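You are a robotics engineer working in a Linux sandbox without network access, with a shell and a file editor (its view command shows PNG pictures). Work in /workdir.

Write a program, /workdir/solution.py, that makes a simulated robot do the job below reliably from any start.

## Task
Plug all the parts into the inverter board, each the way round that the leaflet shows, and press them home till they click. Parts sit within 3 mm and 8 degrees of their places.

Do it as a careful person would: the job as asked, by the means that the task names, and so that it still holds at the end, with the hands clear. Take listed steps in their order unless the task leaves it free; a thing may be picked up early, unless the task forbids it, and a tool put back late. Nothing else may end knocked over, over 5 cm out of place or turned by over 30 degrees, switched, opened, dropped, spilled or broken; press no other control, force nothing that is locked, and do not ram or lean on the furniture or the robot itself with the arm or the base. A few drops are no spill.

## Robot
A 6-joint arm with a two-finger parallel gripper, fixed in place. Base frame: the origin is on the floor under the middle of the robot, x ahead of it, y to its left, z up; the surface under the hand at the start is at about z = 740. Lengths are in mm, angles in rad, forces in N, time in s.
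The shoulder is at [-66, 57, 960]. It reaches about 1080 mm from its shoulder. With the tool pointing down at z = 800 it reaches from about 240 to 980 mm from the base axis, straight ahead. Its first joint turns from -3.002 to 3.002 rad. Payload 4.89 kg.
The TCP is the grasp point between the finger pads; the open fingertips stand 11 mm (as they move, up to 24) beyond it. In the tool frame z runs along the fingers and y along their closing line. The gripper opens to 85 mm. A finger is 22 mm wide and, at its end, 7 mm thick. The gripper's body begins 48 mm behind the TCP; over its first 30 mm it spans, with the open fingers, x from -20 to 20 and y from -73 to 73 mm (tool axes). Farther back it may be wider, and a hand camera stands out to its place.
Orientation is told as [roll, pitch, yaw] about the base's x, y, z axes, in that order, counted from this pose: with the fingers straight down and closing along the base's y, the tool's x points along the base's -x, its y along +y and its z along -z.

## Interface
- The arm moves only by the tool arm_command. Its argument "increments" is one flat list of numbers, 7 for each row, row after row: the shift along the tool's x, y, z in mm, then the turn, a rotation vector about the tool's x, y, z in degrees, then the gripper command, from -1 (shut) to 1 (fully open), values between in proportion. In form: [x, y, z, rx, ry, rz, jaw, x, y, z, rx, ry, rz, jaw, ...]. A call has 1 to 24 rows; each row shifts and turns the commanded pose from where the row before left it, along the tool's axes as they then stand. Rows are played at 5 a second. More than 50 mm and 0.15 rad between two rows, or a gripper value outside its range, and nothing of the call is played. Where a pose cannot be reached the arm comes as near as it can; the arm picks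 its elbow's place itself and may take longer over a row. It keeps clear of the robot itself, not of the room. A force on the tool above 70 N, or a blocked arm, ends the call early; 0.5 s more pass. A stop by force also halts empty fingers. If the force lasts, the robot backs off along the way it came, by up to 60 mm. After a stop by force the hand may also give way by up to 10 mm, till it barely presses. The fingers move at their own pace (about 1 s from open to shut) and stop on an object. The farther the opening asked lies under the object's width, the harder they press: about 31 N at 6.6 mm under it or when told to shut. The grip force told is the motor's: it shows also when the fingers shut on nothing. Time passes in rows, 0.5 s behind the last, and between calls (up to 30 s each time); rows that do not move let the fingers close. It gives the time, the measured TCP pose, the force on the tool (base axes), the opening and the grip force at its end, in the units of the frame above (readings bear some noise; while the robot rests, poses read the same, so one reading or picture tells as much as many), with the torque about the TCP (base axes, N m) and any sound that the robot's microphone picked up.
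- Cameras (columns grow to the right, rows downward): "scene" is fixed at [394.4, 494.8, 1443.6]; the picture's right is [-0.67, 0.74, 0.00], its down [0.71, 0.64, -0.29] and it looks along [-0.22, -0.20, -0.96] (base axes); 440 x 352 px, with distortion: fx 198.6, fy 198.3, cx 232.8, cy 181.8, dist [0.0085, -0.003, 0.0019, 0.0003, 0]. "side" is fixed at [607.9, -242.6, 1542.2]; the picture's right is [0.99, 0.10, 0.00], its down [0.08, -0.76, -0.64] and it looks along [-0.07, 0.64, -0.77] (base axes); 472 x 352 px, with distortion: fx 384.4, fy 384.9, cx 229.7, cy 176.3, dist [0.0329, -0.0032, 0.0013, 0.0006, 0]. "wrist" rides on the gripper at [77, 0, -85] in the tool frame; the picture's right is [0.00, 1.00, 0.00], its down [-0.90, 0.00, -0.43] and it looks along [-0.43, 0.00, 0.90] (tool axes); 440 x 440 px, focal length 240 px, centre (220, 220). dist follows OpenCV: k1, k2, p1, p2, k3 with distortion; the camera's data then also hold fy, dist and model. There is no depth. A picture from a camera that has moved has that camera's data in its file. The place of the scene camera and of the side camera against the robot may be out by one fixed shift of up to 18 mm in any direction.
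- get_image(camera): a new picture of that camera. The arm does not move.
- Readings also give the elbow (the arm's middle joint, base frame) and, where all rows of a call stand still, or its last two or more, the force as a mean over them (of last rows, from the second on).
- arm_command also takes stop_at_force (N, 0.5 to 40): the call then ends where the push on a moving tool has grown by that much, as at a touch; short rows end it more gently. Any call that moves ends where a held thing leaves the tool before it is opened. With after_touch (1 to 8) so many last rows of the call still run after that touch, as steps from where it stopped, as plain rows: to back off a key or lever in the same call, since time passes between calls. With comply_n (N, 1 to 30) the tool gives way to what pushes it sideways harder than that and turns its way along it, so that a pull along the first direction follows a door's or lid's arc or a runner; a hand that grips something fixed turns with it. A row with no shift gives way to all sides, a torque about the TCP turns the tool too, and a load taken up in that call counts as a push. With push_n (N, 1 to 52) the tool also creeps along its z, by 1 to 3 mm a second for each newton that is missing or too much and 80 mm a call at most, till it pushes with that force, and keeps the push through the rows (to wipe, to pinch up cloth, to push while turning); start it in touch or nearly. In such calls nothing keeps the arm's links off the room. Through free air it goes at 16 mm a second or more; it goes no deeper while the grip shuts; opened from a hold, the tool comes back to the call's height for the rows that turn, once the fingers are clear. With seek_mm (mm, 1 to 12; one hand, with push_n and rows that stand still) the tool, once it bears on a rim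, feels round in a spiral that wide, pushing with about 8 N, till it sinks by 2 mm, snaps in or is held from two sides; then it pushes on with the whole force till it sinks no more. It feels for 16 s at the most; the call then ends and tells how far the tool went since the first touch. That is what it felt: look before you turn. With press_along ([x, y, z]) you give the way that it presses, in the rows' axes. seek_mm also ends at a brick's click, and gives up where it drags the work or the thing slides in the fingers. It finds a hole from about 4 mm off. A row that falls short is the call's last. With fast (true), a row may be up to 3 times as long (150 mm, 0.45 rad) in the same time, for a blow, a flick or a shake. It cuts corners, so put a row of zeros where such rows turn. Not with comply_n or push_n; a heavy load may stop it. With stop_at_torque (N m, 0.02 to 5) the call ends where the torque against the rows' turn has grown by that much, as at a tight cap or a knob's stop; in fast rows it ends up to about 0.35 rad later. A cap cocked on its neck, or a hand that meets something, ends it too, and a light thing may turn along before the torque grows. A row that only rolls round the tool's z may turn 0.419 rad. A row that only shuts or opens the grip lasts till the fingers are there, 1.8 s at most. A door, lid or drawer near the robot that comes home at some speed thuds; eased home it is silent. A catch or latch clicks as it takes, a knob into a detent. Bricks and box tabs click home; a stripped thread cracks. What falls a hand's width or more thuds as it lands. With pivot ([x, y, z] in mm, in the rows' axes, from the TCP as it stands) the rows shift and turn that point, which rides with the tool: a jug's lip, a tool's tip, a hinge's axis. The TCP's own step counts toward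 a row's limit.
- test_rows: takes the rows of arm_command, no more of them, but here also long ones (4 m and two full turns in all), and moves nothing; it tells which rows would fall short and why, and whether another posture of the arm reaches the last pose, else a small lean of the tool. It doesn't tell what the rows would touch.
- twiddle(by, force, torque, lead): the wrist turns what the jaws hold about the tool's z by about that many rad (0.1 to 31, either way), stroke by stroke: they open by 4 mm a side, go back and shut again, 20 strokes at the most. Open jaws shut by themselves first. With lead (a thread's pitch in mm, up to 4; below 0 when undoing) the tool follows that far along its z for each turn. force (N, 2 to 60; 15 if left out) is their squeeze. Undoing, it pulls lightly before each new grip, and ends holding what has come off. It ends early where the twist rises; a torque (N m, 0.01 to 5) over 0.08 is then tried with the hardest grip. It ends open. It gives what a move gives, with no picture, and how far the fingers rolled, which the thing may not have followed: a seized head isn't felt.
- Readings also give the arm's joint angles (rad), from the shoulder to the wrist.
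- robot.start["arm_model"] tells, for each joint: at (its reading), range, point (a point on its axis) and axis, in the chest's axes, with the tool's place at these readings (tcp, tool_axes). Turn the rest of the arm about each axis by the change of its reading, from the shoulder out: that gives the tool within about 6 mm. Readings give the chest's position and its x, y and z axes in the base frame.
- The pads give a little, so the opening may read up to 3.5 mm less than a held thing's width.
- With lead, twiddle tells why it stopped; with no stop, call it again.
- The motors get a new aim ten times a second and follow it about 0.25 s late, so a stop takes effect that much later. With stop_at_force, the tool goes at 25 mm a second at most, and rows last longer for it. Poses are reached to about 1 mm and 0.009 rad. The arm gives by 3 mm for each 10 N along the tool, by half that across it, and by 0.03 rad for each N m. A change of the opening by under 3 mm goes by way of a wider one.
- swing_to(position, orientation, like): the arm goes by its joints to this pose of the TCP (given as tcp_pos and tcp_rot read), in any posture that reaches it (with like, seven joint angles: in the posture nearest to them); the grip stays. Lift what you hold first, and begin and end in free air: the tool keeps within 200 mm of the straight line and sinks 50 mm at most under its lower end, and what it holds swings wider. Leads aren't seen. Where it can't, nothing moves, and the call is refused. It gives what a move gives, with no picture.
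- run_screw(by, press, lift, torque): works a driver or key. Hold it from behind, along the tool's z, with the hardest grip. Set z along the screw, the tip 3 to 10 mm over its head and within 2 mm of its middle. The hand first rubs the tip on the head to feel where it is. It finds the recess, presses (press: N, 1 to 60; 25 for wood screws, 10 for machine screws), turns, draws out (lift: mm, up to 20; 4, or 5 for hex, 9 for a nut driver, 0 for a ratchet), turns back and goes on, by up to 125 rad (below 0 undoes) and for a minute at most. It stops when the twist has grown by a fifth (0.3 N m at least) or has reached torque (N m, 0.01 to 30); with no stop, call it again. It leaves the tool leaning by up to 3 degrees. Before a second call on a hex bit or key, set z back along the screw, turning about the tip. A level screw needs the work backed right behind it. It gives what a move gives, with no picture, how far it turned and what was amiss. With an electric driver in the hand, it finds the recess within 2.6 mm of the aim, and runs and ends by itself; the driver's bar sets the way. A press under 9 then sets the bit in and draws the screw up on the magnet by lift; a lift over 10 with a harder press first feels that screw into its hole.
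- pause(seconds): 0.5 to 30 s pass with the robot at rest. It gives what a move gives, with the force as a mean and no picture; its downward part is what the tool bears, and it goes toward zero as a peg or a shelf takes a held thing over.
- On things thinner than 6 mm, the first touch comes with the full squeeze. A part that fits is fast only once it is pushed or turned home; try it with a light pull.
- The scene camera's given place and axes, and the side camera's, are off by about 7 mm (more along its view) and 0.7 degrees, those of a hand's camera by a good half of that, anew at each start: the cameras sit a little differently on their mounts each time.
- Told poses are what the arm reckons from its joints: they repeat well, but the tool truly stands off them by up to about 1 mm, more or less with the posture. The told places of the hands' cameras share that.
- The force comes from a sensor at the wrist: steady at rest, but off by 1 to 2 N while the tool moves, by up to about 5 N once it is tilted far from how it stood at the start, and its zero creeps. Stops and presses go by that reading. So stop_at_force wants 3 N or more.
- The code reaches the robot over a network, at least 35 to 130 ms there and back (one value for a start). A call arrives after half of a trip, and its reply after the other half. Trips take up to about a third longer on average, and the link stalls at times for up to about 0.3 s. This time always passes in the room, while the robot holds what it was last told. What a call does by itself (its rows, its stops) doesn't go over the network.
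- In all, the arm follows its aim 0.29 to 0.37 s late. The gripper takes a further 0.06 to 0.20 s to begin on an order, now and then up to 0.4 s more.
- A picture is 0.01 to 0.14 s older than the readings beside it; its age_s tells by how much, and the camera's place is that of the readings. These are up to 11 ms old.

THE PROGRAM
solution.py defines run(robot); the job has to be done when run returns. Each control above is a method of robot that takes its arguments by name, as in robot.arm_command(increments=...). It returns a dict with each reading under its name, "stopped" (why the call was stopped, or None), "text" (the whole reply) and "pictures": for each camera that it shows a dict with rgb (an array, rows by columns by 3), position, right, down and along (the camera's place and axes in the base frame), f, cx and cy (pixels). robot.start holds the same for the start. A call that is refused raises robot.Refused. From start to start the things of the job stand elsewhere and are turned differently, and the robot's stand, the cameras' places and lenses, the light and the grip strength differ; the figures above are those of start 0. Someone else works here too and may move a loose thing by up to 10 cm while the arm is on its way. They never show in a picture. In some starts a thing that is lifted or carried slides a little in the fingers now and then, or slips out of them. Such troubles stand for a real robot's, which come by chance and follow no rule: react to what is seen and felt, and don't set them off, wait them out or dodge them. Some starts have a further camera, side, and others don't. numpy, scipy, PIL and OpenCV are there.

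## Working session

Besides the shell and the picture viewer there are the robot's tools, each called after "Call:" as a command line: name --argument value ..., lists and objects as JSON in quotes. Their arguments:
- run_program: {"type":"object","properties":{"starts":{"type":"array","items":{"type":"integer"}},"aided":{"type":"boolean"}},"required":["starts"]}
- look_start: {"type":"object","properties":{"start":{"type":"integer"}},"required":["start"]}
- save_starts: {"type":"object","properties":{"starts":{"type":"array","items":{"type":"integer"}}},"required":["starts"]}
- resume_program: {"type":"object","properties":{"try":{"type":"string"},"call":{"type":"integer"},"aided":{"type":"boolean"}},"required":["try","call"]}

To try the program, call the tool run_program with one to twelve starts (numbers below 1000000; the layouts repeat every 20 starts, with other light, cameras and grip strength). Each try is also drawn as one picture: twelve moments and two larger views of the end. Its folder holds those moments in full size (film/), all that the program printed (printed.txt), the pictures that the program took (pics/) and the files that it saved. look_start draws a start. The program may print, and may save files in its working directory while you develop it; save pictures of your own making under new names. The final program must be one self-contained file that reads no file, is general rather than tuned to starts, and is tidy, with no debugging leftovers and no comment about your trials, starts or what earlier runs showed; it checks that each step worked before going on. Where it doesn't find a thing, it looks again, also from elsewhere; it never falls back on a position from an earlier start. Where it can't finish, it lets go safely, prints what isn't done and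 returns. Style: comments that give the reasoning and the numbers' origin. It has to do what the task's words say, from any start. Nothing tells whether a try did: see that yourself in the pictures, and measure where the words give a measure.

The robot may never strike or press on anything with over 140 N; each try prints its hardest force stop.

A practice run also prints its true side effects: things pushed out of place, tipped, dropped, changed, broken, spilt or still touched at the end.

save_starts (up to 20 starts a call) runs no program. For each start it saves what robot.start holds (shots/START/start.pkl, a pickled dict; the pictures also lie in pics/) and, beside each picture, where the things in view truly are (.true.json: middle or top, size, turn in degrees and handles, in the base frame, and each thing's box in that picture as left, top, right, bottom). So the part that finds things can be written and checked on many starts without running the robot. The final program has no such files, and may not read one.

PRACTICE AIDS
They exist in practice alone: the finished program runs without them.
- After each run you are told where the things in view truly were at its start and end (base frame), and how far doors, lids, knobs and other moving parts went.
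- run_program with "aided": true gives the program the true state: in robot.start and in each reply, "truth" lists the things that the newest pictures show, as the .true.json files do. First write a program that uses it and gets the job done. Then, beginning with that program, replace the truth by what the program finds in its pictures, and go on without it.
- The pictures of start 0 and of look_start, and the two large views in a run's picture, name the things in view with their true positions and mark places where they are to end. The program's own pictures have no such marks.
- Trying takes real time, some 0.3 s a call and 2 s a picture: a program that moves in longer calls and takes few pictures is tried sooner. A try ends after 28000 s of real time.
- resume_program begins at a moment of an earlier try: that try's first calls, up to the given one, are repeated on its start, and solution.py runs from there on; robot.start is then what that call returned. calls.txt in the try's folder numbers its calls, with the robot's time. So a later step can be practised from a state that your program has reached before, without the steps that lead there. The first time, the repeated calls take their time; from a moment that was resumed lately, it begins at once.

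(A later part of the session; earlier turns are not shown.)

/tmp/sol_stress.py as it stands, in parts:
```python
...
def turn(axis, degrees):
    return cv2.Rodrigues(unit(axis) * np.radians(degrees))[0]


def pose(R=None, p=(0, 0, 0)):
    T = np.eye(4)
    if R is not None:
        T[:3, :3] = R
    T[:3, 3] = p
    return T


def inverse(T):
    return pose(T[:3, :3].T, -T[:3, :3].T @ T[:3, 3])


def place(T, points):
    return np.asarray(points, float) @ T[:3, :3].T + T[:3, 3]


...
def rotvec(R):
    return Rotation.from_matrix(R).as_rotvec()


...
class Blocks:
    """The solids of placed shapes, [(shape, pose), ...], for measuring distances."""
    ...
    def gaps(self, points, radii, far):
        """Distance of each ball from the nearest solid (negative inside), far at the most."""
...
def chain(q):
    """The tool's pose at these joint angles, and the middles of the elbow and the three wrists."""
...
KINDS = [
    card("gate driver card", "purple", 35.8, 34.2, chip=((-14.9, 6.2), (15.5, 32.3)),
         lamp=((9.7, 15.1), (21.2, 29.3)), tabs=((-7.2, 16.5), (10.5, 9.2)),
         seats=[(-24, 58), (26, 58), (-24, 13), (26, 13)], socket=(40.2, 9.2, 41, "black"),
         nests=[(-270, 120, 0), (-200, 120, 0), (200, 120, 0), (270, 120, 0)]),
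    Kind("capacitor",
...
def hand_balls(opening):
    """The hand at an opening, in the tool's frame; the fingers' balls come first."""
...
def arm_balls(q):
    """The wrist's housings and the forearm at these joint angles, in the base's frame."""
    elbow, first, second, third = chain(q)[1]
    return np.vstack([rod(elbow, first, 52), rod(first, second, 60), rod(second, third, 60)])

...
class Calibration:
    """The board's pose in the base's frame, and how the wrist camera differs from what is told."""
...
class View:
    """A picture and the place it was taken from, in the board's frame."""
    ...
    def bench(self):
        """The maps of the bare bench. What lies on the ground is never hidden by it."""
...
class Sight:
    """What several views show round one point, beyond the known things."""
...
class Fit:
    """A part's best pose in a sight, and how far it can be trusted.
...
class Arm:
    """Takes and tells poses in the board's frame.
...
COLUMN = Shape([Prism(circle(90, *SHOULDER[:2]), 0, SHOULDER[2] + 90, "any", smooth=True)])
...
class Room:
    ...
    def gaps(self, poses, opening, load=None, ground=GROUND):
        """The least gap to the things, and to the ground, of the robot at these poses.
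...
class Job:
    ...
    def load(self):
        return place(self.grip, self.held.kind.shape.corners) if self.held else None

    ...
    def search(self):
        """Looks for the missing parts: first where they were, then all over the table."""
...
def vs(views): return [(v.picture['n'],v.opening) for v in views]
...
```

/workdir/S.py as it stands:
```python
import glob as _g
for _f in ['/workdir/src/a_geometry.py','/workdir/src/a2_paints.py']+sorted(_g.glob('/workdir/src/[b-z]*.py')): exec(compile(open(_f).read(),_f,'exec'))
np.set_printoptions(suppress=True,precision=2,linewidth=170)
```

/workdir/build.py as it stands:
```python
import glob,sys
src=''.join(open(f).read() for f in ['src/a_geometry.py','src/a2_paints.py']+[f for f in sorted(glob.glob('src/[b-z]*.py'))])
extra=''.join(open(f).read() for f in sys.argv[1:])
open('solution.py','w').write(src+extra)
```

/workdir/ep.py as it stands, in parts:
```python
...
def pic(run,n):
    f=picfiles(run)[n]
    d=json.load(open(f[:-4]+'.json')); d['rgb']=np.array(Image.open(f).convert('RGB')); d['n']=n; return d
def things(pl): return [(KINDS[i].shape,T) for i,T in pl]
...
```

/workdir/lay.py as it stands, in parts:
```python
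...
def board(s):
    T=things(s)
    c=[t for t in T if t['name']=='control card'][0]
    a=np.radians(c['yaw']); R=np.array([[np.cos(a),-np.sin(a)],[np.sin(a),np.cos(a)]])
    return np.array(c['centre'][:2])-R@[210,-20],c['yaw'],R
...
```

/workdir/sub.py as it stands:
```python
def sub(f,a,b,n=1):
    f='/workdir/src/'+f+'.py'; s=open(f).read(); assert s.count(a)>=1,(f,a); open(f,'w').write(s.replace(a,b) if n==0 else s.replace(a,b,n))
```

Call:
run_program --starts '[7,3]' --aided true

```text
start 7: the program ran to its end; ended at 9 s after 58 calls; force stops 0; side effects: none; picture: runs/018_start7/film.png
truly, at the start (base frame, mm): gate driver card middle [50.0, 685.0, 771.0], turned 0.0 degrees; gate driver card middle [-20.0, 685.0, 771.0], turned 0.0 degrees; gate driver card middle [450.0, 685.0, 771.0], turned 0.0 degrees; gate driver card middle [520.0, 685.0, 771.0], turned 0.0 degrees; round capacitor middle [66.0, 763.0, 771.0], turned 149.0 degrees; round capacitor middle [-54.0, 775.0, 771.0], turned 52.0 degrees; round capacitor middle [127.0, 428.0, 755.0], turned -2.0 degrees; ring choke middle [543.0, 518.0, 757.0], turned 156.0 degrees; current sensor middle [533.0, 774.0, 755.0], turned 135.0 degrees; control card middle [460.0, 550.0, 774.0], turned 0.0 degrees; black relay middle [372.0, 421.0, 754.0], turned -71.0 degrees; yellow fuse middle [-96.0, 460.0, 752.0], turned -91.0 degrees; yellow fuse middle [198.0, 746.0, 752.0], turned 130.0 degrees; orange terminal block middle [177.0, 707.0, 763.0], turned 54.0 degrees; green terminal block middle [387.0, 678.0, 763.0], turned 176.0 degrees; inverter main board middle [250.0, 570.0, 770.0], turned 0.0 degrees
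truly, at the end (base frame, mm): gate driver card middle [50.0, 685.0, 771.0], turned 0.0 degrees; gate driver card middle [-20.0, 685.0, 771.0], turned 0.0 degrees; gate driver card middle [450.0, 685.0, 771.0], turned 0.0 degrees; gate driver card middle [520.0, 685.0, 771.0], turned 0.0 degrees; round capacitor middle [66.0, 763.0, 771.0], turned 149.0 degrees; round capacitor middle [-54.0, 775.0, 771.0], turned 52.0 degrees; round capacitor middle [127.0, 428.0, 755.0], turned -2.0 degrees; ring choke middle [543.0, 518.0, 757.0], turned 156.0 degrees; current sensor middle [533.0, 774.0, 755.0], turned 135.0 degrees; control card middle [460.0, 550.0, 774.0], turned 0.0 degrees; black relay middle [372.0, 421.0, 754.0], turned -71.0 degrees; yellow fuse middle [-96.0, 460.0, 752.0], turned -91.0 degrees; yellow fuse middle [198.0, 746.0, 752.0], turned 130.0 degrees; orange terminal block middle [177.0, 707.0, 763.0], turned 54.0 degrees; green terminal block middle [387.0, 678.0, 763.0], turned 176.0 degrees; inverter main board middle [250.0, 570.0, 770.0], turned 0.0 degrees
-2.8 [(5, 0.35, "robot's body", '140.0'), (5, 0.35, "robot's body", '102.0')]
-2.6 [(5, 0.35, "robot's body", '48.0'), (5, 0.35, "robot's body", '30.0')]
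-2.4 [(6, 0.35, "robot's body", '321.0'), (6, 0.35, "robot's body", '246.0')]
-2.2 [(6, 0.35, "robot's body", '193.0'), (6, 0.35, "robot's body", '143.0')]
-2.0 [(6, 0.35, "robot's body", '71.0'), (6, 0.35, "robot's body", '49.0')]
-1.8 [(18, -0.36, "robot's body", '26.0'), None]
-1.6 [(18, -0.36, "robot's body", '5.0'), None]
-1.4 [None, None]
-1.2 [None, None]
-1.0 [None, None]
-0.8 [None, None]
-0.6 [None, None]
-0.4 [None, None]
-0.2 [None, None]
0.0 [None, None]
0.2 [None, None]
0.4 [None, None]
0.6 [(19, -0.42, "robot's body", '20.0'), (19, -0.42, "robot's body", '10.0')]
0.8 [(18, -0.36, "robot's body", '34.0'), (18, -0.36, "robot's body", '17.0')]
1.0 [(17, -0.3, "robot's body", '14.0'), (17, -0.3, "robot's body", '6.0')]
1.2 [(17, -0.3, "robot's body", '7.0'), (18, -0.36, "robot's body", '20.0')]
1.4 [(16, -0.24, "robot's body", '4.0'), (17, -0.3, "robot's body", '20.0')]
1.6 [(16, -0.24, "robot's body", '35.0'), (16, -0.24, "robot's body", '20.0')]
1.8 [(14, -0.12, "robot's body", '8.0'), (14, -0.12, "robot's body", '4.0')]
2.0 [(13, -0.06, "robot's body", '19.0'), (13, -0.06, "robot's body", '11.0')]
2.2 [(12, 0.0, "robot's body", '31.0'), (12, 0.0, "robot's body", '18.0')]
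2.4 [(10, 0.12, "robot's body", '16.0'), (10, 0.12, "robot's body", '9.0')]
2.6 [(8, 0.24, "robot's body", '4.0'), (9, 0.18, "robot's body", '20.0')]
2.8 [(7, 0.3, "robot's body", '45.0'), (7, 0.3, "robot's body", '34.0')]

start 3: the program ran to its end; ended at 5 s after 58 calls; force stops 0; side effects: none; picture: runs/018_start3/film.png
truly, at the start (base frame, mm): gate driver card middle [685.0, -50.0, 771.0], turned -90.0 degrees; gate driver card middle [685.0, 20.0, 771.0], turned -90.0 degrees; gate driver card middle [685.0, -450.0, 771.0], turned -90.0 degrees; gate driver card middle [685.0, -520.0, 771.0], turned -90.0 degrees; round capacitor middle [492.0, -25.0, 771.0], turned -171.0 degrees; round capacitor middle [706.0, -128.0, 771.0], turned -47.0 degrees; round capacitor middle [780.0, 8.0, 771.0], turned 144.0 degrees; ring choke middle [491.0, -602.0, 757.0], turned 31.0 degrees; current sensor middle [722.0, -268.0, 755.0], turned 13.0 degrees; control card middle [550.0, -460.0, 774.0], turned -90.0 degrees; black relay middle [747.0, -416.0, 765.0], turned 155.0 degrees; yellow fuse middle [728.0, -177.0, 752.0], turned 131.0 degrees; yellow fuse middle [627.0, 159.0, 747.0], turned -62.0 degrees; orange terminal block middle [429.0, -82.0, 750.0], turned -115.0 degrees; green terminal block middle [704.0, -681.0, 755.0], turned 124.0 degrees; inverter main board middle [570.0, -250.0, 770.0], turned -90.0 degrees
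truly, at the end (base frame, mm): gate driver card middle [685.0, -50.0, 771.0], turned -90.0 degrees; gate driver card middle [685.0, 20.0, 771.0], turned -90.0 degrees; gate driver card middle [685.0, -450.0, 771.0], turned -90.0 degrees; gate driver card middle [685.0, -520.0, 771.0], turned -90.0 degrees; round capacitor middle [492.0, -25.0, 771.0], turned -171.0 degrees; round capacitor middle [706.0, -128.0, 771.0], turned -47.0 degrees; round capacitor middle [780.0, 8.0, 771.0], turned 144.0 degrees; ring choke middle [491.0, -602.0, 757.0], turned 31.0 degrees; current sensor middle [722.0, -268.0, 755.0], turned 13.0 degrees; control card middle [550.0, -460.0, 774.0], turned -90.0 degrees; black relay middle [747.0, -416.0, 765.0], turned 155.0 degrees; yellow fuse middle [728.0, -177.0, 752.0], turned 131.0 degrees; yellow fuse middle [627.0, 159.0, 747.0], turned -62.0 degrees; orange terminal block middle [429.0, -82.0, 750.0], turned -115.0 degrees; green terminal block middle [704.0, -681.0, 755.0], turned 124.0 degrees; inverter main board middle [570.0, -250.0, 770.0], turned -90.0 degrees
-2.8 [(5, 0.35, "robot's body", '245.0'), (5, 0.35, "robot's body", '186.0')]
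-2.6 [(5, 0.35, "robot's body", '144.0'), (5, 0.35, "robot's body", '106.0')]
-2.4 [(5, 0.35, "robot's body", '44.0'), (5, 0.35, "robot's body", '28.0')]
-2.2 [(6, 0.35, "robot's body", '198.0'), (6, 0.35, "robot's body", '150.0')]
-2.0 [(6, 0.35, "robot's body", '71.0'), (6, 0.35, "robot's body", '49.0')]
-1.8 [(19, -0.42, "robot's body", '22.0'), None]
-1.6 [(22, -0.6, "robot's body", '11.0'), None]
-1.4 [None, None]
-1.2 [None, None]
-1.0 [None, None]
-0.8 [None, None]
-0.6 [None, None]
-0.4 [None, None]
-0.2 [None, None]
0.0 [None, None]
0.2 [None, None]
0.4 [None, None]
0.6 [(19, -0.42, "robot's body", '20.0'), (19, -0.42, "robot's body", '10.0')]
0.8 [(18, -0.36, "robot's body", '34.0'), (18, -0.36, "robot's body", '18.0')]
1.0 [(17, -0.3, "robot's body", '14.0'), (17, -0.3, "robot's body", '7.0')]
1.2 [(17, -0.3, "robot's body", '7.0'), (18, -0.36, "robot's body", '20.0')]
1.4 [(16, -0.24, "robot's body", '4.0'), (17, -0.3, "robot's body", '20.0')]
1.6 [(16, -0.24, "robot's body", '35.0'), (16, -0.24, "robot's body", '20.0')]
1.8 [(14, -0.12, "robot's body", '8.0'), (14, -0.12, "robot's body", '4.0')]
2.0 [(13, -0.06, "robot's body", '19.0'), (13, -0.06, "robot's body", '11.0')]
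2.2 [(12, 0.0, "robot's body", '32.0'), (12, 0.0, "robot's body", '18.0')]
2.4 [(10, 0.12, "robot's body", '16.0'), (10, 0.12, "robot's body", '9.0')]
2.6 [(8, 0.24, "robot's body", '4.0'), (9, 0.18, "robot's body", '20.0')]
2.8 [(7, 0.3, "robot's body", '46.0'), (7, 0.3, "robot's body", '34.0')]
```

```bash
cd /workdir && cat > e3.py <<'EOF'
from sub import sub
sub('c_kinematics','''# The ranges, less a margin; the elbow and the fifth joint also keep off their singular ends.
JOINTS_LOW = np.array([-2.9, -1.6, 0.22, -1.1, 0.35, -3.0])
JOINTS_HIGH = np.array([2.9, 1.9, 2.8, 4.7, 2.8, 3.0])
''','''# The ranges, less a margin. They also keep the elbow and the fifth joint off their singular ends,
# and the arm off the robot's body, as far as test_rows tells.
JOINTS_LOW = np.array([-1.7, -0.7, 0.22, -1.1, 0.35, -3.0])
JOINTS_HIGH = np.array([2.6, 1.9, 2.7, 4.7, 2.8, 3.0])
# Turned to the left, the upper arm can lean back less: first joint, and the least of the second.
LEAN_BACK = (0.3, 0.55, 1.4, 2.6), (-0.7, -0.33, -0.17, 0.3)
''')
sub('c_kinematics','''    return q if (q > JOINTS_LOW).all() and (q < JOINTS_HIGH).all() else None
''','''    return q if play_left(q) > 0 else None
''')
sub('c_kinematics','''def joints_for(T):''','''def play_left(q):
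    """How far the joint that is nearest to its limit can still turn."""
    return min((q - JOINTS_LOW).min(), (JOINTS_HIGH - q).min(), q[1] - np.interp(q[0], *LEAN_BACK))


def joints_for(T):''')
sub('j_grasps','max(1 - np.min([joints - JOINTS_LOW, JOINTS_HIGH - joints]) / 0.15, 0)','max(1 - play_left(joints) / 0.15, 0)')
EOF
python3 e3.py && cat > probe_self.py <<'EOF'

def run(robot):
    import pickle,time,re
    rng=np.random.default_rng(2)
    cal=Calibration(); arm=Arm(robot,cal)
    T0=arm.measured; q0=joints_for(T0)
    col=Blocks([(COLUMN,pose())])
    out=[]
    while len(out)<1500:
        q=np.array([rng.uniform(-1.7,2.3),rng.uniform(-0.7,1.4),rng.uniform(0.3,2.7),rng.uniform(-1,4.5),rng.uniform(0.35,2.8),rng.uniform(-3,3)])
        T,pts=chain(q)
        if T[2,2]>-0.42 or not 750<T[2,3]<1200 or joints_for(T) is None or np.abs(joints_for(T)-q).max()>0.01: continue
        hand=hand_balls(85); ab=arm_balls(q)
        if col.gaps(np.r_[place(T,hand[:,:3]),ab[:,:3]],np.r_[hand[:,3],ab[:,3]+8],20).min()<3: continue
        if not (q[2]>2.2 or abs(q[4]-1.57)>0.8 or q[3]<0.3 or q[3]>3.3 or play_left(q)<0.1): continue
        qm=np.array([q[0],0.45,1.4,1.85,1.57,q[5]])
        qs=[q0+(qm-q0)*s for s in np.linspace(0,1,9)[1:]]+[qm+(q-qm)*s for s in np.linspace(0,1,15)[1:]]
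        rows=[];last=T0
        for qq in qs:
            P=chain(qq)[0]; step=inverse(last)@P; last=P
            rows+=[*step[:3,3].tolist(),*np.degrees(rotvec(step[:3,:3])).tolist(),1.0]
        try: r=robot.test_rows(increments=rows)
        except robot.Refused as e:
            print('refused',str(e)[:60]); continue
        out.append((np.array(qs),r['text'],None))
    pickle.dump(out,open('probe.pkl','wb'))
EOF
python3 build.py probe_self.py
```

```text
(no output)
```

Call:
run_program --starts '[7]' --aided true

```text
start 7: the program ran to its end; ended at 225 s after 1500 calls; force stops 0; side effects: none; picture: runs/019_start7/film.png
truly, at the start (base frame, mm): gate driver card middle [50.0, 685.0, 771.0], turned 0.0 degrees; gate driver card middle [-20.0, 685.0, 771.0], turned 0.0 degrees; gate driver card middle [450.0, 685.0, 771.0], turned 0.0 degrees; gate driver card middle [520.0, 685.0, 771.0], turned 0.0 degrees; round capacitor middle [66.0, 763.0, 771.0], turned 149.0 degrees; round capacitor middle [-54.0, 775.0, 771.0], turned 52.0 degrees; round capacitor middle [127.0, 428.0, 755.0], turned -2.0 degrees; ring choke middle [543.0, 518.0, 757.0], turned 156.0 degrees; current sensor middle [533.0, 774.0, 755.0], turned 135.0 degrees; control card middle [460.0, 550.0, 774.0], turned 0.0 degrees; black relay middle [372.0, 421.0, 754.0], turned -71.0 degrees; yellow fuse middle [-96.0, 460.0, 752.0], turned -91.0 degrees; yellow fuse middle [198.0, 746.0, 752.0], turned 130.0 degrees; orange terminal block middle [177.0, 707.0, 763.0], turned 54.0 degrees; green terminal block middle [387.0, 678.0, 763.0], turned 176.0 degrees; inverter main board middle [250.0, 570.0, 770.0], turned 0.0 degrees
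truly, at the end (base frame, mm): gate driver card middle [50.0, 685.0, 771.0], turned 0.0 degrees; gate driver card middle [-20.0, 685.0, 771.0], turned 0.0 degrees; gate driver card middle [450.0, 685.0, 771.0], turned 0.0 degrees; gate driver card middle [520.0, 685.0, 771.0], turned 0.0 degrees; round capacitor middle [66.0, 763.0, 771.0], turned 149.0 degrees; round capacitor middle [-54.0, 775.0, 771.0], turned 52.0 degrees; round capacitor middle [127.0, 428.0, 755.0], turned -2.0 degrees; ring choke middle [543.0, 518.0, 757.0], turned 156.0 degrees; current sensor middle [533.0, 774.0, 755.0], turned 135.0 degrees; control card middle [460.0, 550.0, 774.0], turned 0.0 degrees; black relay middle [372.0, 421.0, 754.0], turned -71.0 degrees; yellow fuse middle [-96.0, 460.0, 752.0], turned -91.0 degrees; yellow fuse middle [198.0, 746.0, 752.0], turned 130.0 degrees; orange terminal block middle [177.0, 707.0, 763.0], turned 54.0 degrees; green terminal block middle [387.0, 678.0, 763.0], turned 176.0 degrees; inverter main board middle [250.0, 570.0, 770.0], turned 0.0 degrees
```

```bash
cd /workdir && python3 build.py && export OMP_NUM_THREADS=1 && cat > t_self.py <<'EOF'
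import pickle,re,collections
from S import *
out=pickle.load(open('runs/019_start7/probe.pkl','rb'))
good=[];bad=[]
for qs,t,_ in out:
    m=re.search(r'\(row (\d+): ([^;]*)',t)
    if m: 
        k=int(m.group(1))-1; bad.append(np.r_[qs[k],k, 'body' in m.group(2), -np.degrees(np.arcsin(chain(qs[-1])[0][2,2]))]); good+=list(qs[max(0,k-2):k])
    else: good.append(qs[-1])
good=np.array(good);bad=np.array(bad)
print(len(bad))
np.set_printoptions(suppress=True,linewidth=200)
print(bad[np.argsort(bad[:,4])].round(2))
hi=good[good[:,4]>2.5]; print(len(hi)); print(hi[np.argsort(hi[:,5])][:,4:].round(2).T)
EOF
python3 t_self.py
```

```text
29
[[ 1.13  0.98  2.64  4.27  0.8   1.39 21.    1.   34.98]
 [-0.99 -0.49  2.42  1.04  1.16 -0.02 20.    1.   31.46]
 [ 1.85  0.2   2.59  2.15  1.34 -2.26 21.    1.   51.59]
 [-1.39  0.87  2.49  4.07  1.36 -0.06 20.    1.   44.92]
 [-1.41  1.06  2.32  4.48  1.76 -0.34 21.    1.   26.78]
 [ 2.18  0.95  2.57  4.26  2.29 -2.65 20.    1.   30.1 ]
 [ 1.85  1.01  1.18  2.26  2.56 -1.95 21.    1.   33.33]
 [ 0.45  1.    1.4   2.75  2.58 -1.87 20.    1.   25.76]
 [-1.06  1.32  0.59  1.68  2.58 -2.4  20.    1.   26.53]
 [-1.17  0.72  2.34  3.01  2.59  1.3  21.    1.   31.76]
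 [ 0.12  0.75  1.97  2.84  2.6   0.64 20.    1.   26.36]
 [-0.81  0.83  1.13  1.61  2.6  -2.33 21.    1.   28.92]
 [ 1.41  1.03  0.5   1.77  2.6  -1.99 20.    1.   25.41]
 [-0.76  0.29  2.6   2.67  2.6  -1.99 20.    1.   25.44]
 [-0.39  0.69  0.9   1.41  2.61 -2.07 21.    1.   29.85]
 [-1.13  0.07  2.29  2.25  2.61 -2.27 21.    1.   30.09]
 [ 1.88  0.02  1.98  2.53  2.61 -2.49 21.    1.   25.82]
 [-1.67  0.98  0.77  1.9   2.62  1.38 20.    1.   25.19]
 [ 0.23  0.61  1.82  2.34  2.62 -2.35 20.    1.   25.26]
 [ 1.31  0.76  1.96  3.13  2.62 -2.31 21.    1.   27.19]
 [ 1.63  0.38  2.28  2.59  2.62 -2.37 20.    1.   25.17]
 [-0.78  1.12  0.5   1.6   2.62  0.85 21.    1.   29.77]
 [ 1.72  0.99  2.62  4.09  2.62 -1.45 21.    1.   26.01]
 [-0.11 -0.44  2.11  1.45  2.63  1.2  21.    1.   28.39]
 [ 0.97  0.25  2.68  3.2   2.67 -1.75 21.    1.   26.  ]
 [ 0.06  0.51  1.33  1.87  2.68  1.46 21.    1.   26.69]
 [-0.44 -0.54  2.64  2.16  2.69 -1.53 21.    1.   25.61]
 [ 1.86  0.31  2.53  2.83  2.7   1.64 21.    1.   25.19]
 [ 0.94  0.66  1.8   2.43  2.71 -1.58 21.    1.   24.88]]
185
[[ 2.56  2.59  2.61  2.66  2.65  2.52  2.63  2.58  2.54  2.57  2.55  2.5   2.54  2.6   2.51  2.53  2.51  2.54  2.54  2.53  2.54  2.51  2.55  2.56  2.54  2.56  2.51  2.54  2.58  2.52  2.52  2.54
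   2.54  2.5   2.59  2.53  2.51  2.59  2.65  2.53  2.63  2.54  2.53  2.59  2.53  2.61  2.54  2.52  2.55  2.57  2.55  2.67  2.5   2.65  2.55  2.53  2.69  2.6   2.59  2.51  2.51  2.54  2.63  2.69
   2.53  2.55  2.52  2.54  2.63  2.68  2.61  2.57  2.61  2.52  2.5   2.51  2.56  2.64  2.54  2.58  2.59  2.7   2.61  2.66  2.58  2.58  2.53  2.62  2.64  2.54  2.54  2.52  2.63  2.54  2.59  2.59
   2.62  2.56  2.5   2.56  2.52  2.52  2.51  2.53  2.65  2.67  2.54  2.7   2.6   2.55  2.54  2.5   2.69  2.52  2.67  2.64  2.61  2.5   2.59  2.61  2.59  2.52  2.59  2.55  2.59  2.59  2.55  2.54
   2.54  2.56  2.59  2.51  2.54  2.56  2.56  2.53  2.5   2.55  2.56  2.52  2.6   2.61  2.54  2.56  2.57  2.62  2.54  2.51  2.68  2.6   2.61  2.64  2.63  2.53  2.5   2.56  2.69  2.58  2.58  2.64
   2.57  2.58  2.62  2.58  2.59  2.52  2.57  2.6   2.51  2.55  2.65  2.57  2.59  2.63  2.69  2.67  2.58  2.55  2.6   2.67  2.65  2.62  2.54  2.68  2.53]
 [-2.99 -2.98 -2.98 -2.89 -2.85 -2.84 -2.81 -2.63 -2.61 -2.57 -2.54 -2.54 -2.49 -2.46 -2.4  -2.39 -2.37 -2.37 -2.35 -2.33 -2.31 -2.3  -2.3  -2.29 -2.27 -2.22 -2.1  -2.07 -2.02 -1.99 -1.99 -1.97
  -1.92 -1.87 -1.79 -1.76 -1.75 -1.75 -1.65 -1.61 -1.58 -1.58 -1.55 -1.55 -1.53 -1.53 -1.51 -1.47 -1.45 -1.4  -1.37 -1.34 -1.27 -1.26 -1.24 -1.23 -1.18 -1.16 -1.15 -1.04 -1.03 -0.95 -0.95 -0.93
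  -0.91 -0.89 -0.78 -0.78 -0.77 -0.74 -0.66 -0.63 -0.57 -0.56 -0.56 -0.56 -0.55 -0.52 -0.31 -0.29 -0.28 -0.26 -0.26 -0.26 -0.25 -0.23 -0.23 -0.22 -0.2  -0.15 -0.13 -0.1  -0.1  -0.09 -0.09 -0.08
  -0.07 -0.06 -0.05 -0.01 -0.01  0.01  0.03  0.05  0.05  0.06  0.2   0.21  0.21  0.22  0.23  0.23  0.27  0.38  0.42  0.48  0.52  0.55  0.56  0.57  0.6   0.64  0.8   0.85  0.89  0.89  1.04  1.16
   1.17  1.2   1.22  1.3   1.31  1.32  1.36  1.38  1.4   1.45  1.46  1.46  1.46  1.52  1.57  1.57  1.59  1.64  1.64  1.69  1.72  1.74  1.75  1.87  1.94  1.98  2.    2.    2.01  2.02  2.04  2.05
   2.13  2.19  2.2   2.22  2.31  2.32  2.36  2.39  2.41  2.45  2.46  2.5   2.52  2.55  2.59  2.61  2.68  2.78  2.83  2.84  2.89  2.95  2.97  2.97  2.98]]
```

```bash
cd /workdir && cat rec.py ep.py showfit.py && ls *.py && ls runs | tr '\n' ' ' && cat test_final.py
```

```text
# ---- dev recorder ----
import pickle, io, contextlib
NM={'round capacitor':'capacitor','black relay':'relay','yellow fuse':'fuse'}
EP=[]; STATE={'n':0,'truth':None}; SH={id(k.shape):i for i,k in enumerate(KINDS)}
class Proxy:
    def __init__(s,r): s.r=r; s.start=r.start; s.Refused=r.Refused
    def arm_command(s,**k):
        STATE['n']+=1; rep=s.r.arm_command(**k)
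        EP.append(('call',STATE['n'],{a:b for a,b in k.items()},{a:b for a,b in rep.items() if a not in('pictures',)}))
        if rep.get('heard') and 'snap' not in str(rep['heard']): log('      HEARD',rep['heard'])
        return rep
    def get_image(s,**k):
        STATE['n']+=1; rep=s.r.get_image(**k); STATE['truth']=rep.get('truth')
        for p in rep['pictures'].values(): p['n']=STATE['n']
        EP.append(('pic',STATE['n'],rep.get('truth'))); return rep
def pl(things): return [(SH[id(s)],T) for s,T in things]
def vs(views): return [(v.picture['n'],v.opening) for v in views]
def truth_err(kind,T,c):
    m=place(c.board@T,kind.shape.middle)+(0,0,748-c.board[2,3]); ts=[t for t in STATE['truth'] or [] if NM.get(t['name'],t['name'])==kind.name]
    if not ts: return 'no truth'
    t=min(ts,key=lambda t:np.linalg.norm(t['centre']-m))
    return '%s tilt %s/%.0f'%((t['centre']-m)@c.board[:3,:3],t.get('tilt'),np.degrees(np.arccos(np.clip(T[2,2],-1,1))))
_Sight=Sight.__init__
def _s(self,views,known,point,rng,radius=70,held=False):
    _Sight(self,views,known,point,rng,radius,held); self.rec=(vs(views),pl(known),point)
Sight.__init__=_s
_Fit=Fit.__init__
def _f(self,kind,sight,hints=()):
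    _Fit(self,kind,sight,hints); EP.append(('fit',STATE['n'],KINDS.index(kind),sight.rec,list(hints),dict(vars(self))))
Fit.__init__=_f
_held=held_pose
def held_pose(kind,view,known,expected,rng):
    T=_held(kind,view,known,expected,rng); EP.append(('held',STATE['n'],KINDS.index(kind),vs([view]),pl(known),expected,T))
    log('      #%d truth-expected'%STATE['n'],truth_err(kind,expected,view.calibration),'' if T is None else '| -result '+truth_err(kind,T,view.calibration)); return T
_insp=Job.inspect
def _i(self,part):
    _insp(self,part); log('      #%d truth-inspected'%STATE['n'],truth_err(part.kind,part.pose,self.calibration))
Job.inspect=_i
_run=run
def run(robot):
    job=None; buf=io.StringIO()
    np.set_printoptions(suppress=True,precision=1,linewidth=250,formatter={'float':lambda v:'%.2f'%v if abs(v)<3 else '%.1f'%v if abs(v)<100 else '%.0f'%v})
    try:
        with contextlib.redirect_stdout(buf):
            job=Job(Proxy(robot)); job.run()
    finally:
        open('log.txt','w').write(buf.getvalue()); pickle.dump((EP,dict(vars(job.calibration)) if job else None),open('ep.pkl','wb'))
        L=buf.getvalue().splitlines(); print(sum('again' in l for l in L),'troubles;',L[-1])
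from rp import *
def load(run):
    EP,c=pickle.load(open(f'/workdir/runs/{run}/ep.pkl','rb')); cal=Calibration(); vars(cal).update(c); return EP,cal
@functools.lru_cache(maxsize=None)
def picfiles(run):
    ns=[int(l.split()[0]) for l in open(f'/workdir/runs/{run}/calls.txt') if 'get_image' in l]
    fs=sorted(glob.glob(f'/workdir/runs/{run}/pics/*.png'),key=lambda f:int(f.split('/')[-1].split('_')[0]))
    fs=[f for f in fs if not f.split('/')[-1].startswith('000_')]
    assert len(fs)==len(ns),(len(fs),len(ns))
    return dict(zip(ns,fs))
def pic(run,n):
    f=picfiles(run)[n]
    d=json.load(open(f[:-4]+'.json')); d['rgb']=np.array(Image.open(f).convert('RGB')); d['n']=n; return d
def things(pl): return [(KINDS[i].shape,T) for i,T in pl]
def tool_at(EP,cal,n):
    r=[e for e in EP if e[0]=='call' and e[1]==n][0][3]
    return inverse(cal.board)@pose(Rotation.from_euler('xyz',r['tcp_rot']).as_matrix()@TOOL_DOWN,r['tcp_pos']),r
np.set_printoptions(suppress=True,precision=2,linewidth=200)
from ep import *
def show(run,n,name=None,cols=6,half=55,size=220):
    EP,cal=load(run); e=[e for e in EP if e[0]=='fit' and e[1]==n and (name is None or KINDS[e[2]].name==name)][-1]
    k=KINDS[e[2]]; f=e[5]; print(run,n,k.name,{a:np.round(b,2) for a,b in f.items() if a not in('pose','rival')},place(f['pose'],k.shape.middle))
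    return [crop(View(pic(run,m),o,cal),place(f['pose'],k.shape.middle),[(k.shape,f['pose'])],half,size) for m,o in e[3][0][:cols]]
if __name__=='__main__':
    tiles=[]
    for a in sys.argv[1:]:
        run,n=a.split(':'); t=show(run,int(n)); tiles+=t+[t[0]*0]*(6-len(t))
    sheet(tiles,6)
S.py
base0.py
base1.py
build.py
calls.py
colours.py
dbg.py
devlib.py
disturb.py
dv.py
e1.py
e2.py
e3.py
ep.py
fake.py
fitboard.py
fitleaf.py
fitparts.py
heldstat.py
lay.py
probe_self.py
rec.py
rect.py
rect2.py
rect3.py
rp.py
sh.py
showfit.py
sim.py
solution.py
stats.py
stress.py
sub.py
t.py
t1.py
t2.py
t3.py
t_self.py
test_cal.py
test_cal2.py
test_final.py
test_fit.py
test_fit2.py
test_held.py
test_plan.py
test_rough.py
test_stock.py
zoom.py
002_start1 003_start0 004_start0 004_start10 004_start3 004_start7 005_start0 006_start0 007_start0 008_start0 009_start0 010_start1 010_start12 010_start4 011_start1 011_start12 011_start4 012_start0 012_start1 013_start1 013_start10 013_start11 013_start12 013_start13 013_start15 013_start17 013_start2 013_start3 013_start4 013_start5 013_start7 014_start11 014_start14 014_start15 014_start16 014_start18 014_start19 014_start3 014_start6 014_start8 014_start9 015_start0 015_start12 015_start14 015_start17 015_start2 015_start4 015_start7 015_start9 016_start7 017_start7 018_start3 018_start7 019_start7 from ep import *
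import S
S.log=lambda *a:None
rng=np.random.default_rng(0); R=[]
for run in sys.argv[2:]:
    EP,cal=load(run); ks=sorted(picfiles(run))[-3:]; views=[View(pic(run,k),85,cal) for k in ks]
    last=[e for e in EP if e[0]=='held'][-1]; known=things(last[4])
    k=KINDS[last[2]]; known.append((k.shape,min(both_ways(k.seats,k.reversible),key=lambda s:sum(apart(s,last[5])))))
    for i,(sh,T) in enumerate(known):
        kind=[k for k in KINDS if k.shape is sh][0]
        if stands_in(T,both_ways(kind.seats),1,1) is None: continue
        sight=Sight(views,known[:i]+known[i+1:],place(T,sh.middle),rng)
        out=[]
        for fake in (0,1):
            # fake: the model is told that the seat is tilted by 7 degrees about one edge
            E_=T if not fake else T@pose(turn(level(rng.uniform(0,360)),7),1.5*Z)
            A=sight.sharpen(sh,E_); B=sight.sharpen(sh,sight.climb(sh,np.array([E_]*12),NEAR_SEARCH)[0])
            top=kind.height*Z
            out.append([(np.linalg.norm(place(F,top)-place(E_,top)),np.degrees(np.arccos(min(1,F[:3,2]@E_[:3,2]))),e,d) for F,d,e in (A,B)])
        R.append((run,kind.name,T[:2,3],out))
pickle.dump(R,open(sys.argv[1],'wb'))
```

```bash
cd /workdir && cat > e4.py <<'EOF'
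from sub import sub
sub('c_kinematics','[2.6, 1.9, 2.7, 4.7, 2.8, 3.0]','[2.6, 1.9, 2.7, 4.0, 2.53, 3.0]')
sub('e_pictures','''        """The maps of the bare bench. What lies on the ground is never hidden by it."""''','''        """The maps of the bare bench."""''')
sub('e_pictures','''        nearness[:] = 0
''','''        nearness /= 1 + 6 * nearness  # the ground hides only what is sunk deep into it
''')
sub('a2_paints','''"table": (141, 10, (0.1, 0.18), (75, 230))''','''"table": (141, 10, (0.1, 0.18), (30, 230))''')
EOF
python3 e4.py; python3 build.py
cat > test_refit.py <<'EOF'
from ep import *
import S,time
S.log=lambda *a:None
NM={'round capacitor':'capacitor','black relay':'relay','yellow fuse':'fuse'}
out=sys.argv[1]; names=sys.argv[2].split(','); R=[]
for run in sys.argv[3:]:
    EP,cal=load(run); truths={}; cache={}
    for e in EP:
        if e[0]=='pic': truths[e[1]]=e[2]
        if e[0]!='fit' or not (KINDS[e[2]].name in names or names==['all']): continue
        kind=KINDS[e[2]]; vs,known,point=e[3]
        if not vs: continue
        for m,o in vs:
            if m not in cache: cache[m]=View(pic(run,m),o,cal)
        f=Fit(kind,Sight([cache[m] for m,o in vs],things(known),point,np.random.default_rng(0)),e[4])
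        ts=[t for m,o in vs[-1:] for t in truths[m] or [] if NM.get(t['name'],t['name'])==kind.name]
        def err(T):
            m=place(cal.board@T,kind.shape.middle)+(0,0,748-cal.board[2,3])
            return min([np.linalg.norm(t['centre']-m) for t in ts],default=999)
        new=dict(vars(f)); R.append((run,e[1],kind.name,len(vs),bool(e[4]),err(e[5]['pose']),err(f.pose),e[5],new))
        for m in list(cache):
            if m<e[1]-60: del cache[m]
pickle.dump(R,open(out,'wb'))
EOF
export OMP_NUM_THREADS=1
time (python3 test_refit.py /tmp/a.pkl relay $(ls runs | grep -E '^(013)') & python3 test_refit.py /tmp/b.pkl relay $(ls runs | grep -E '^(014|015)'); wait)
```

```text
real	3m3.960s
user	3m36.462s
sys	0m4.508s
```

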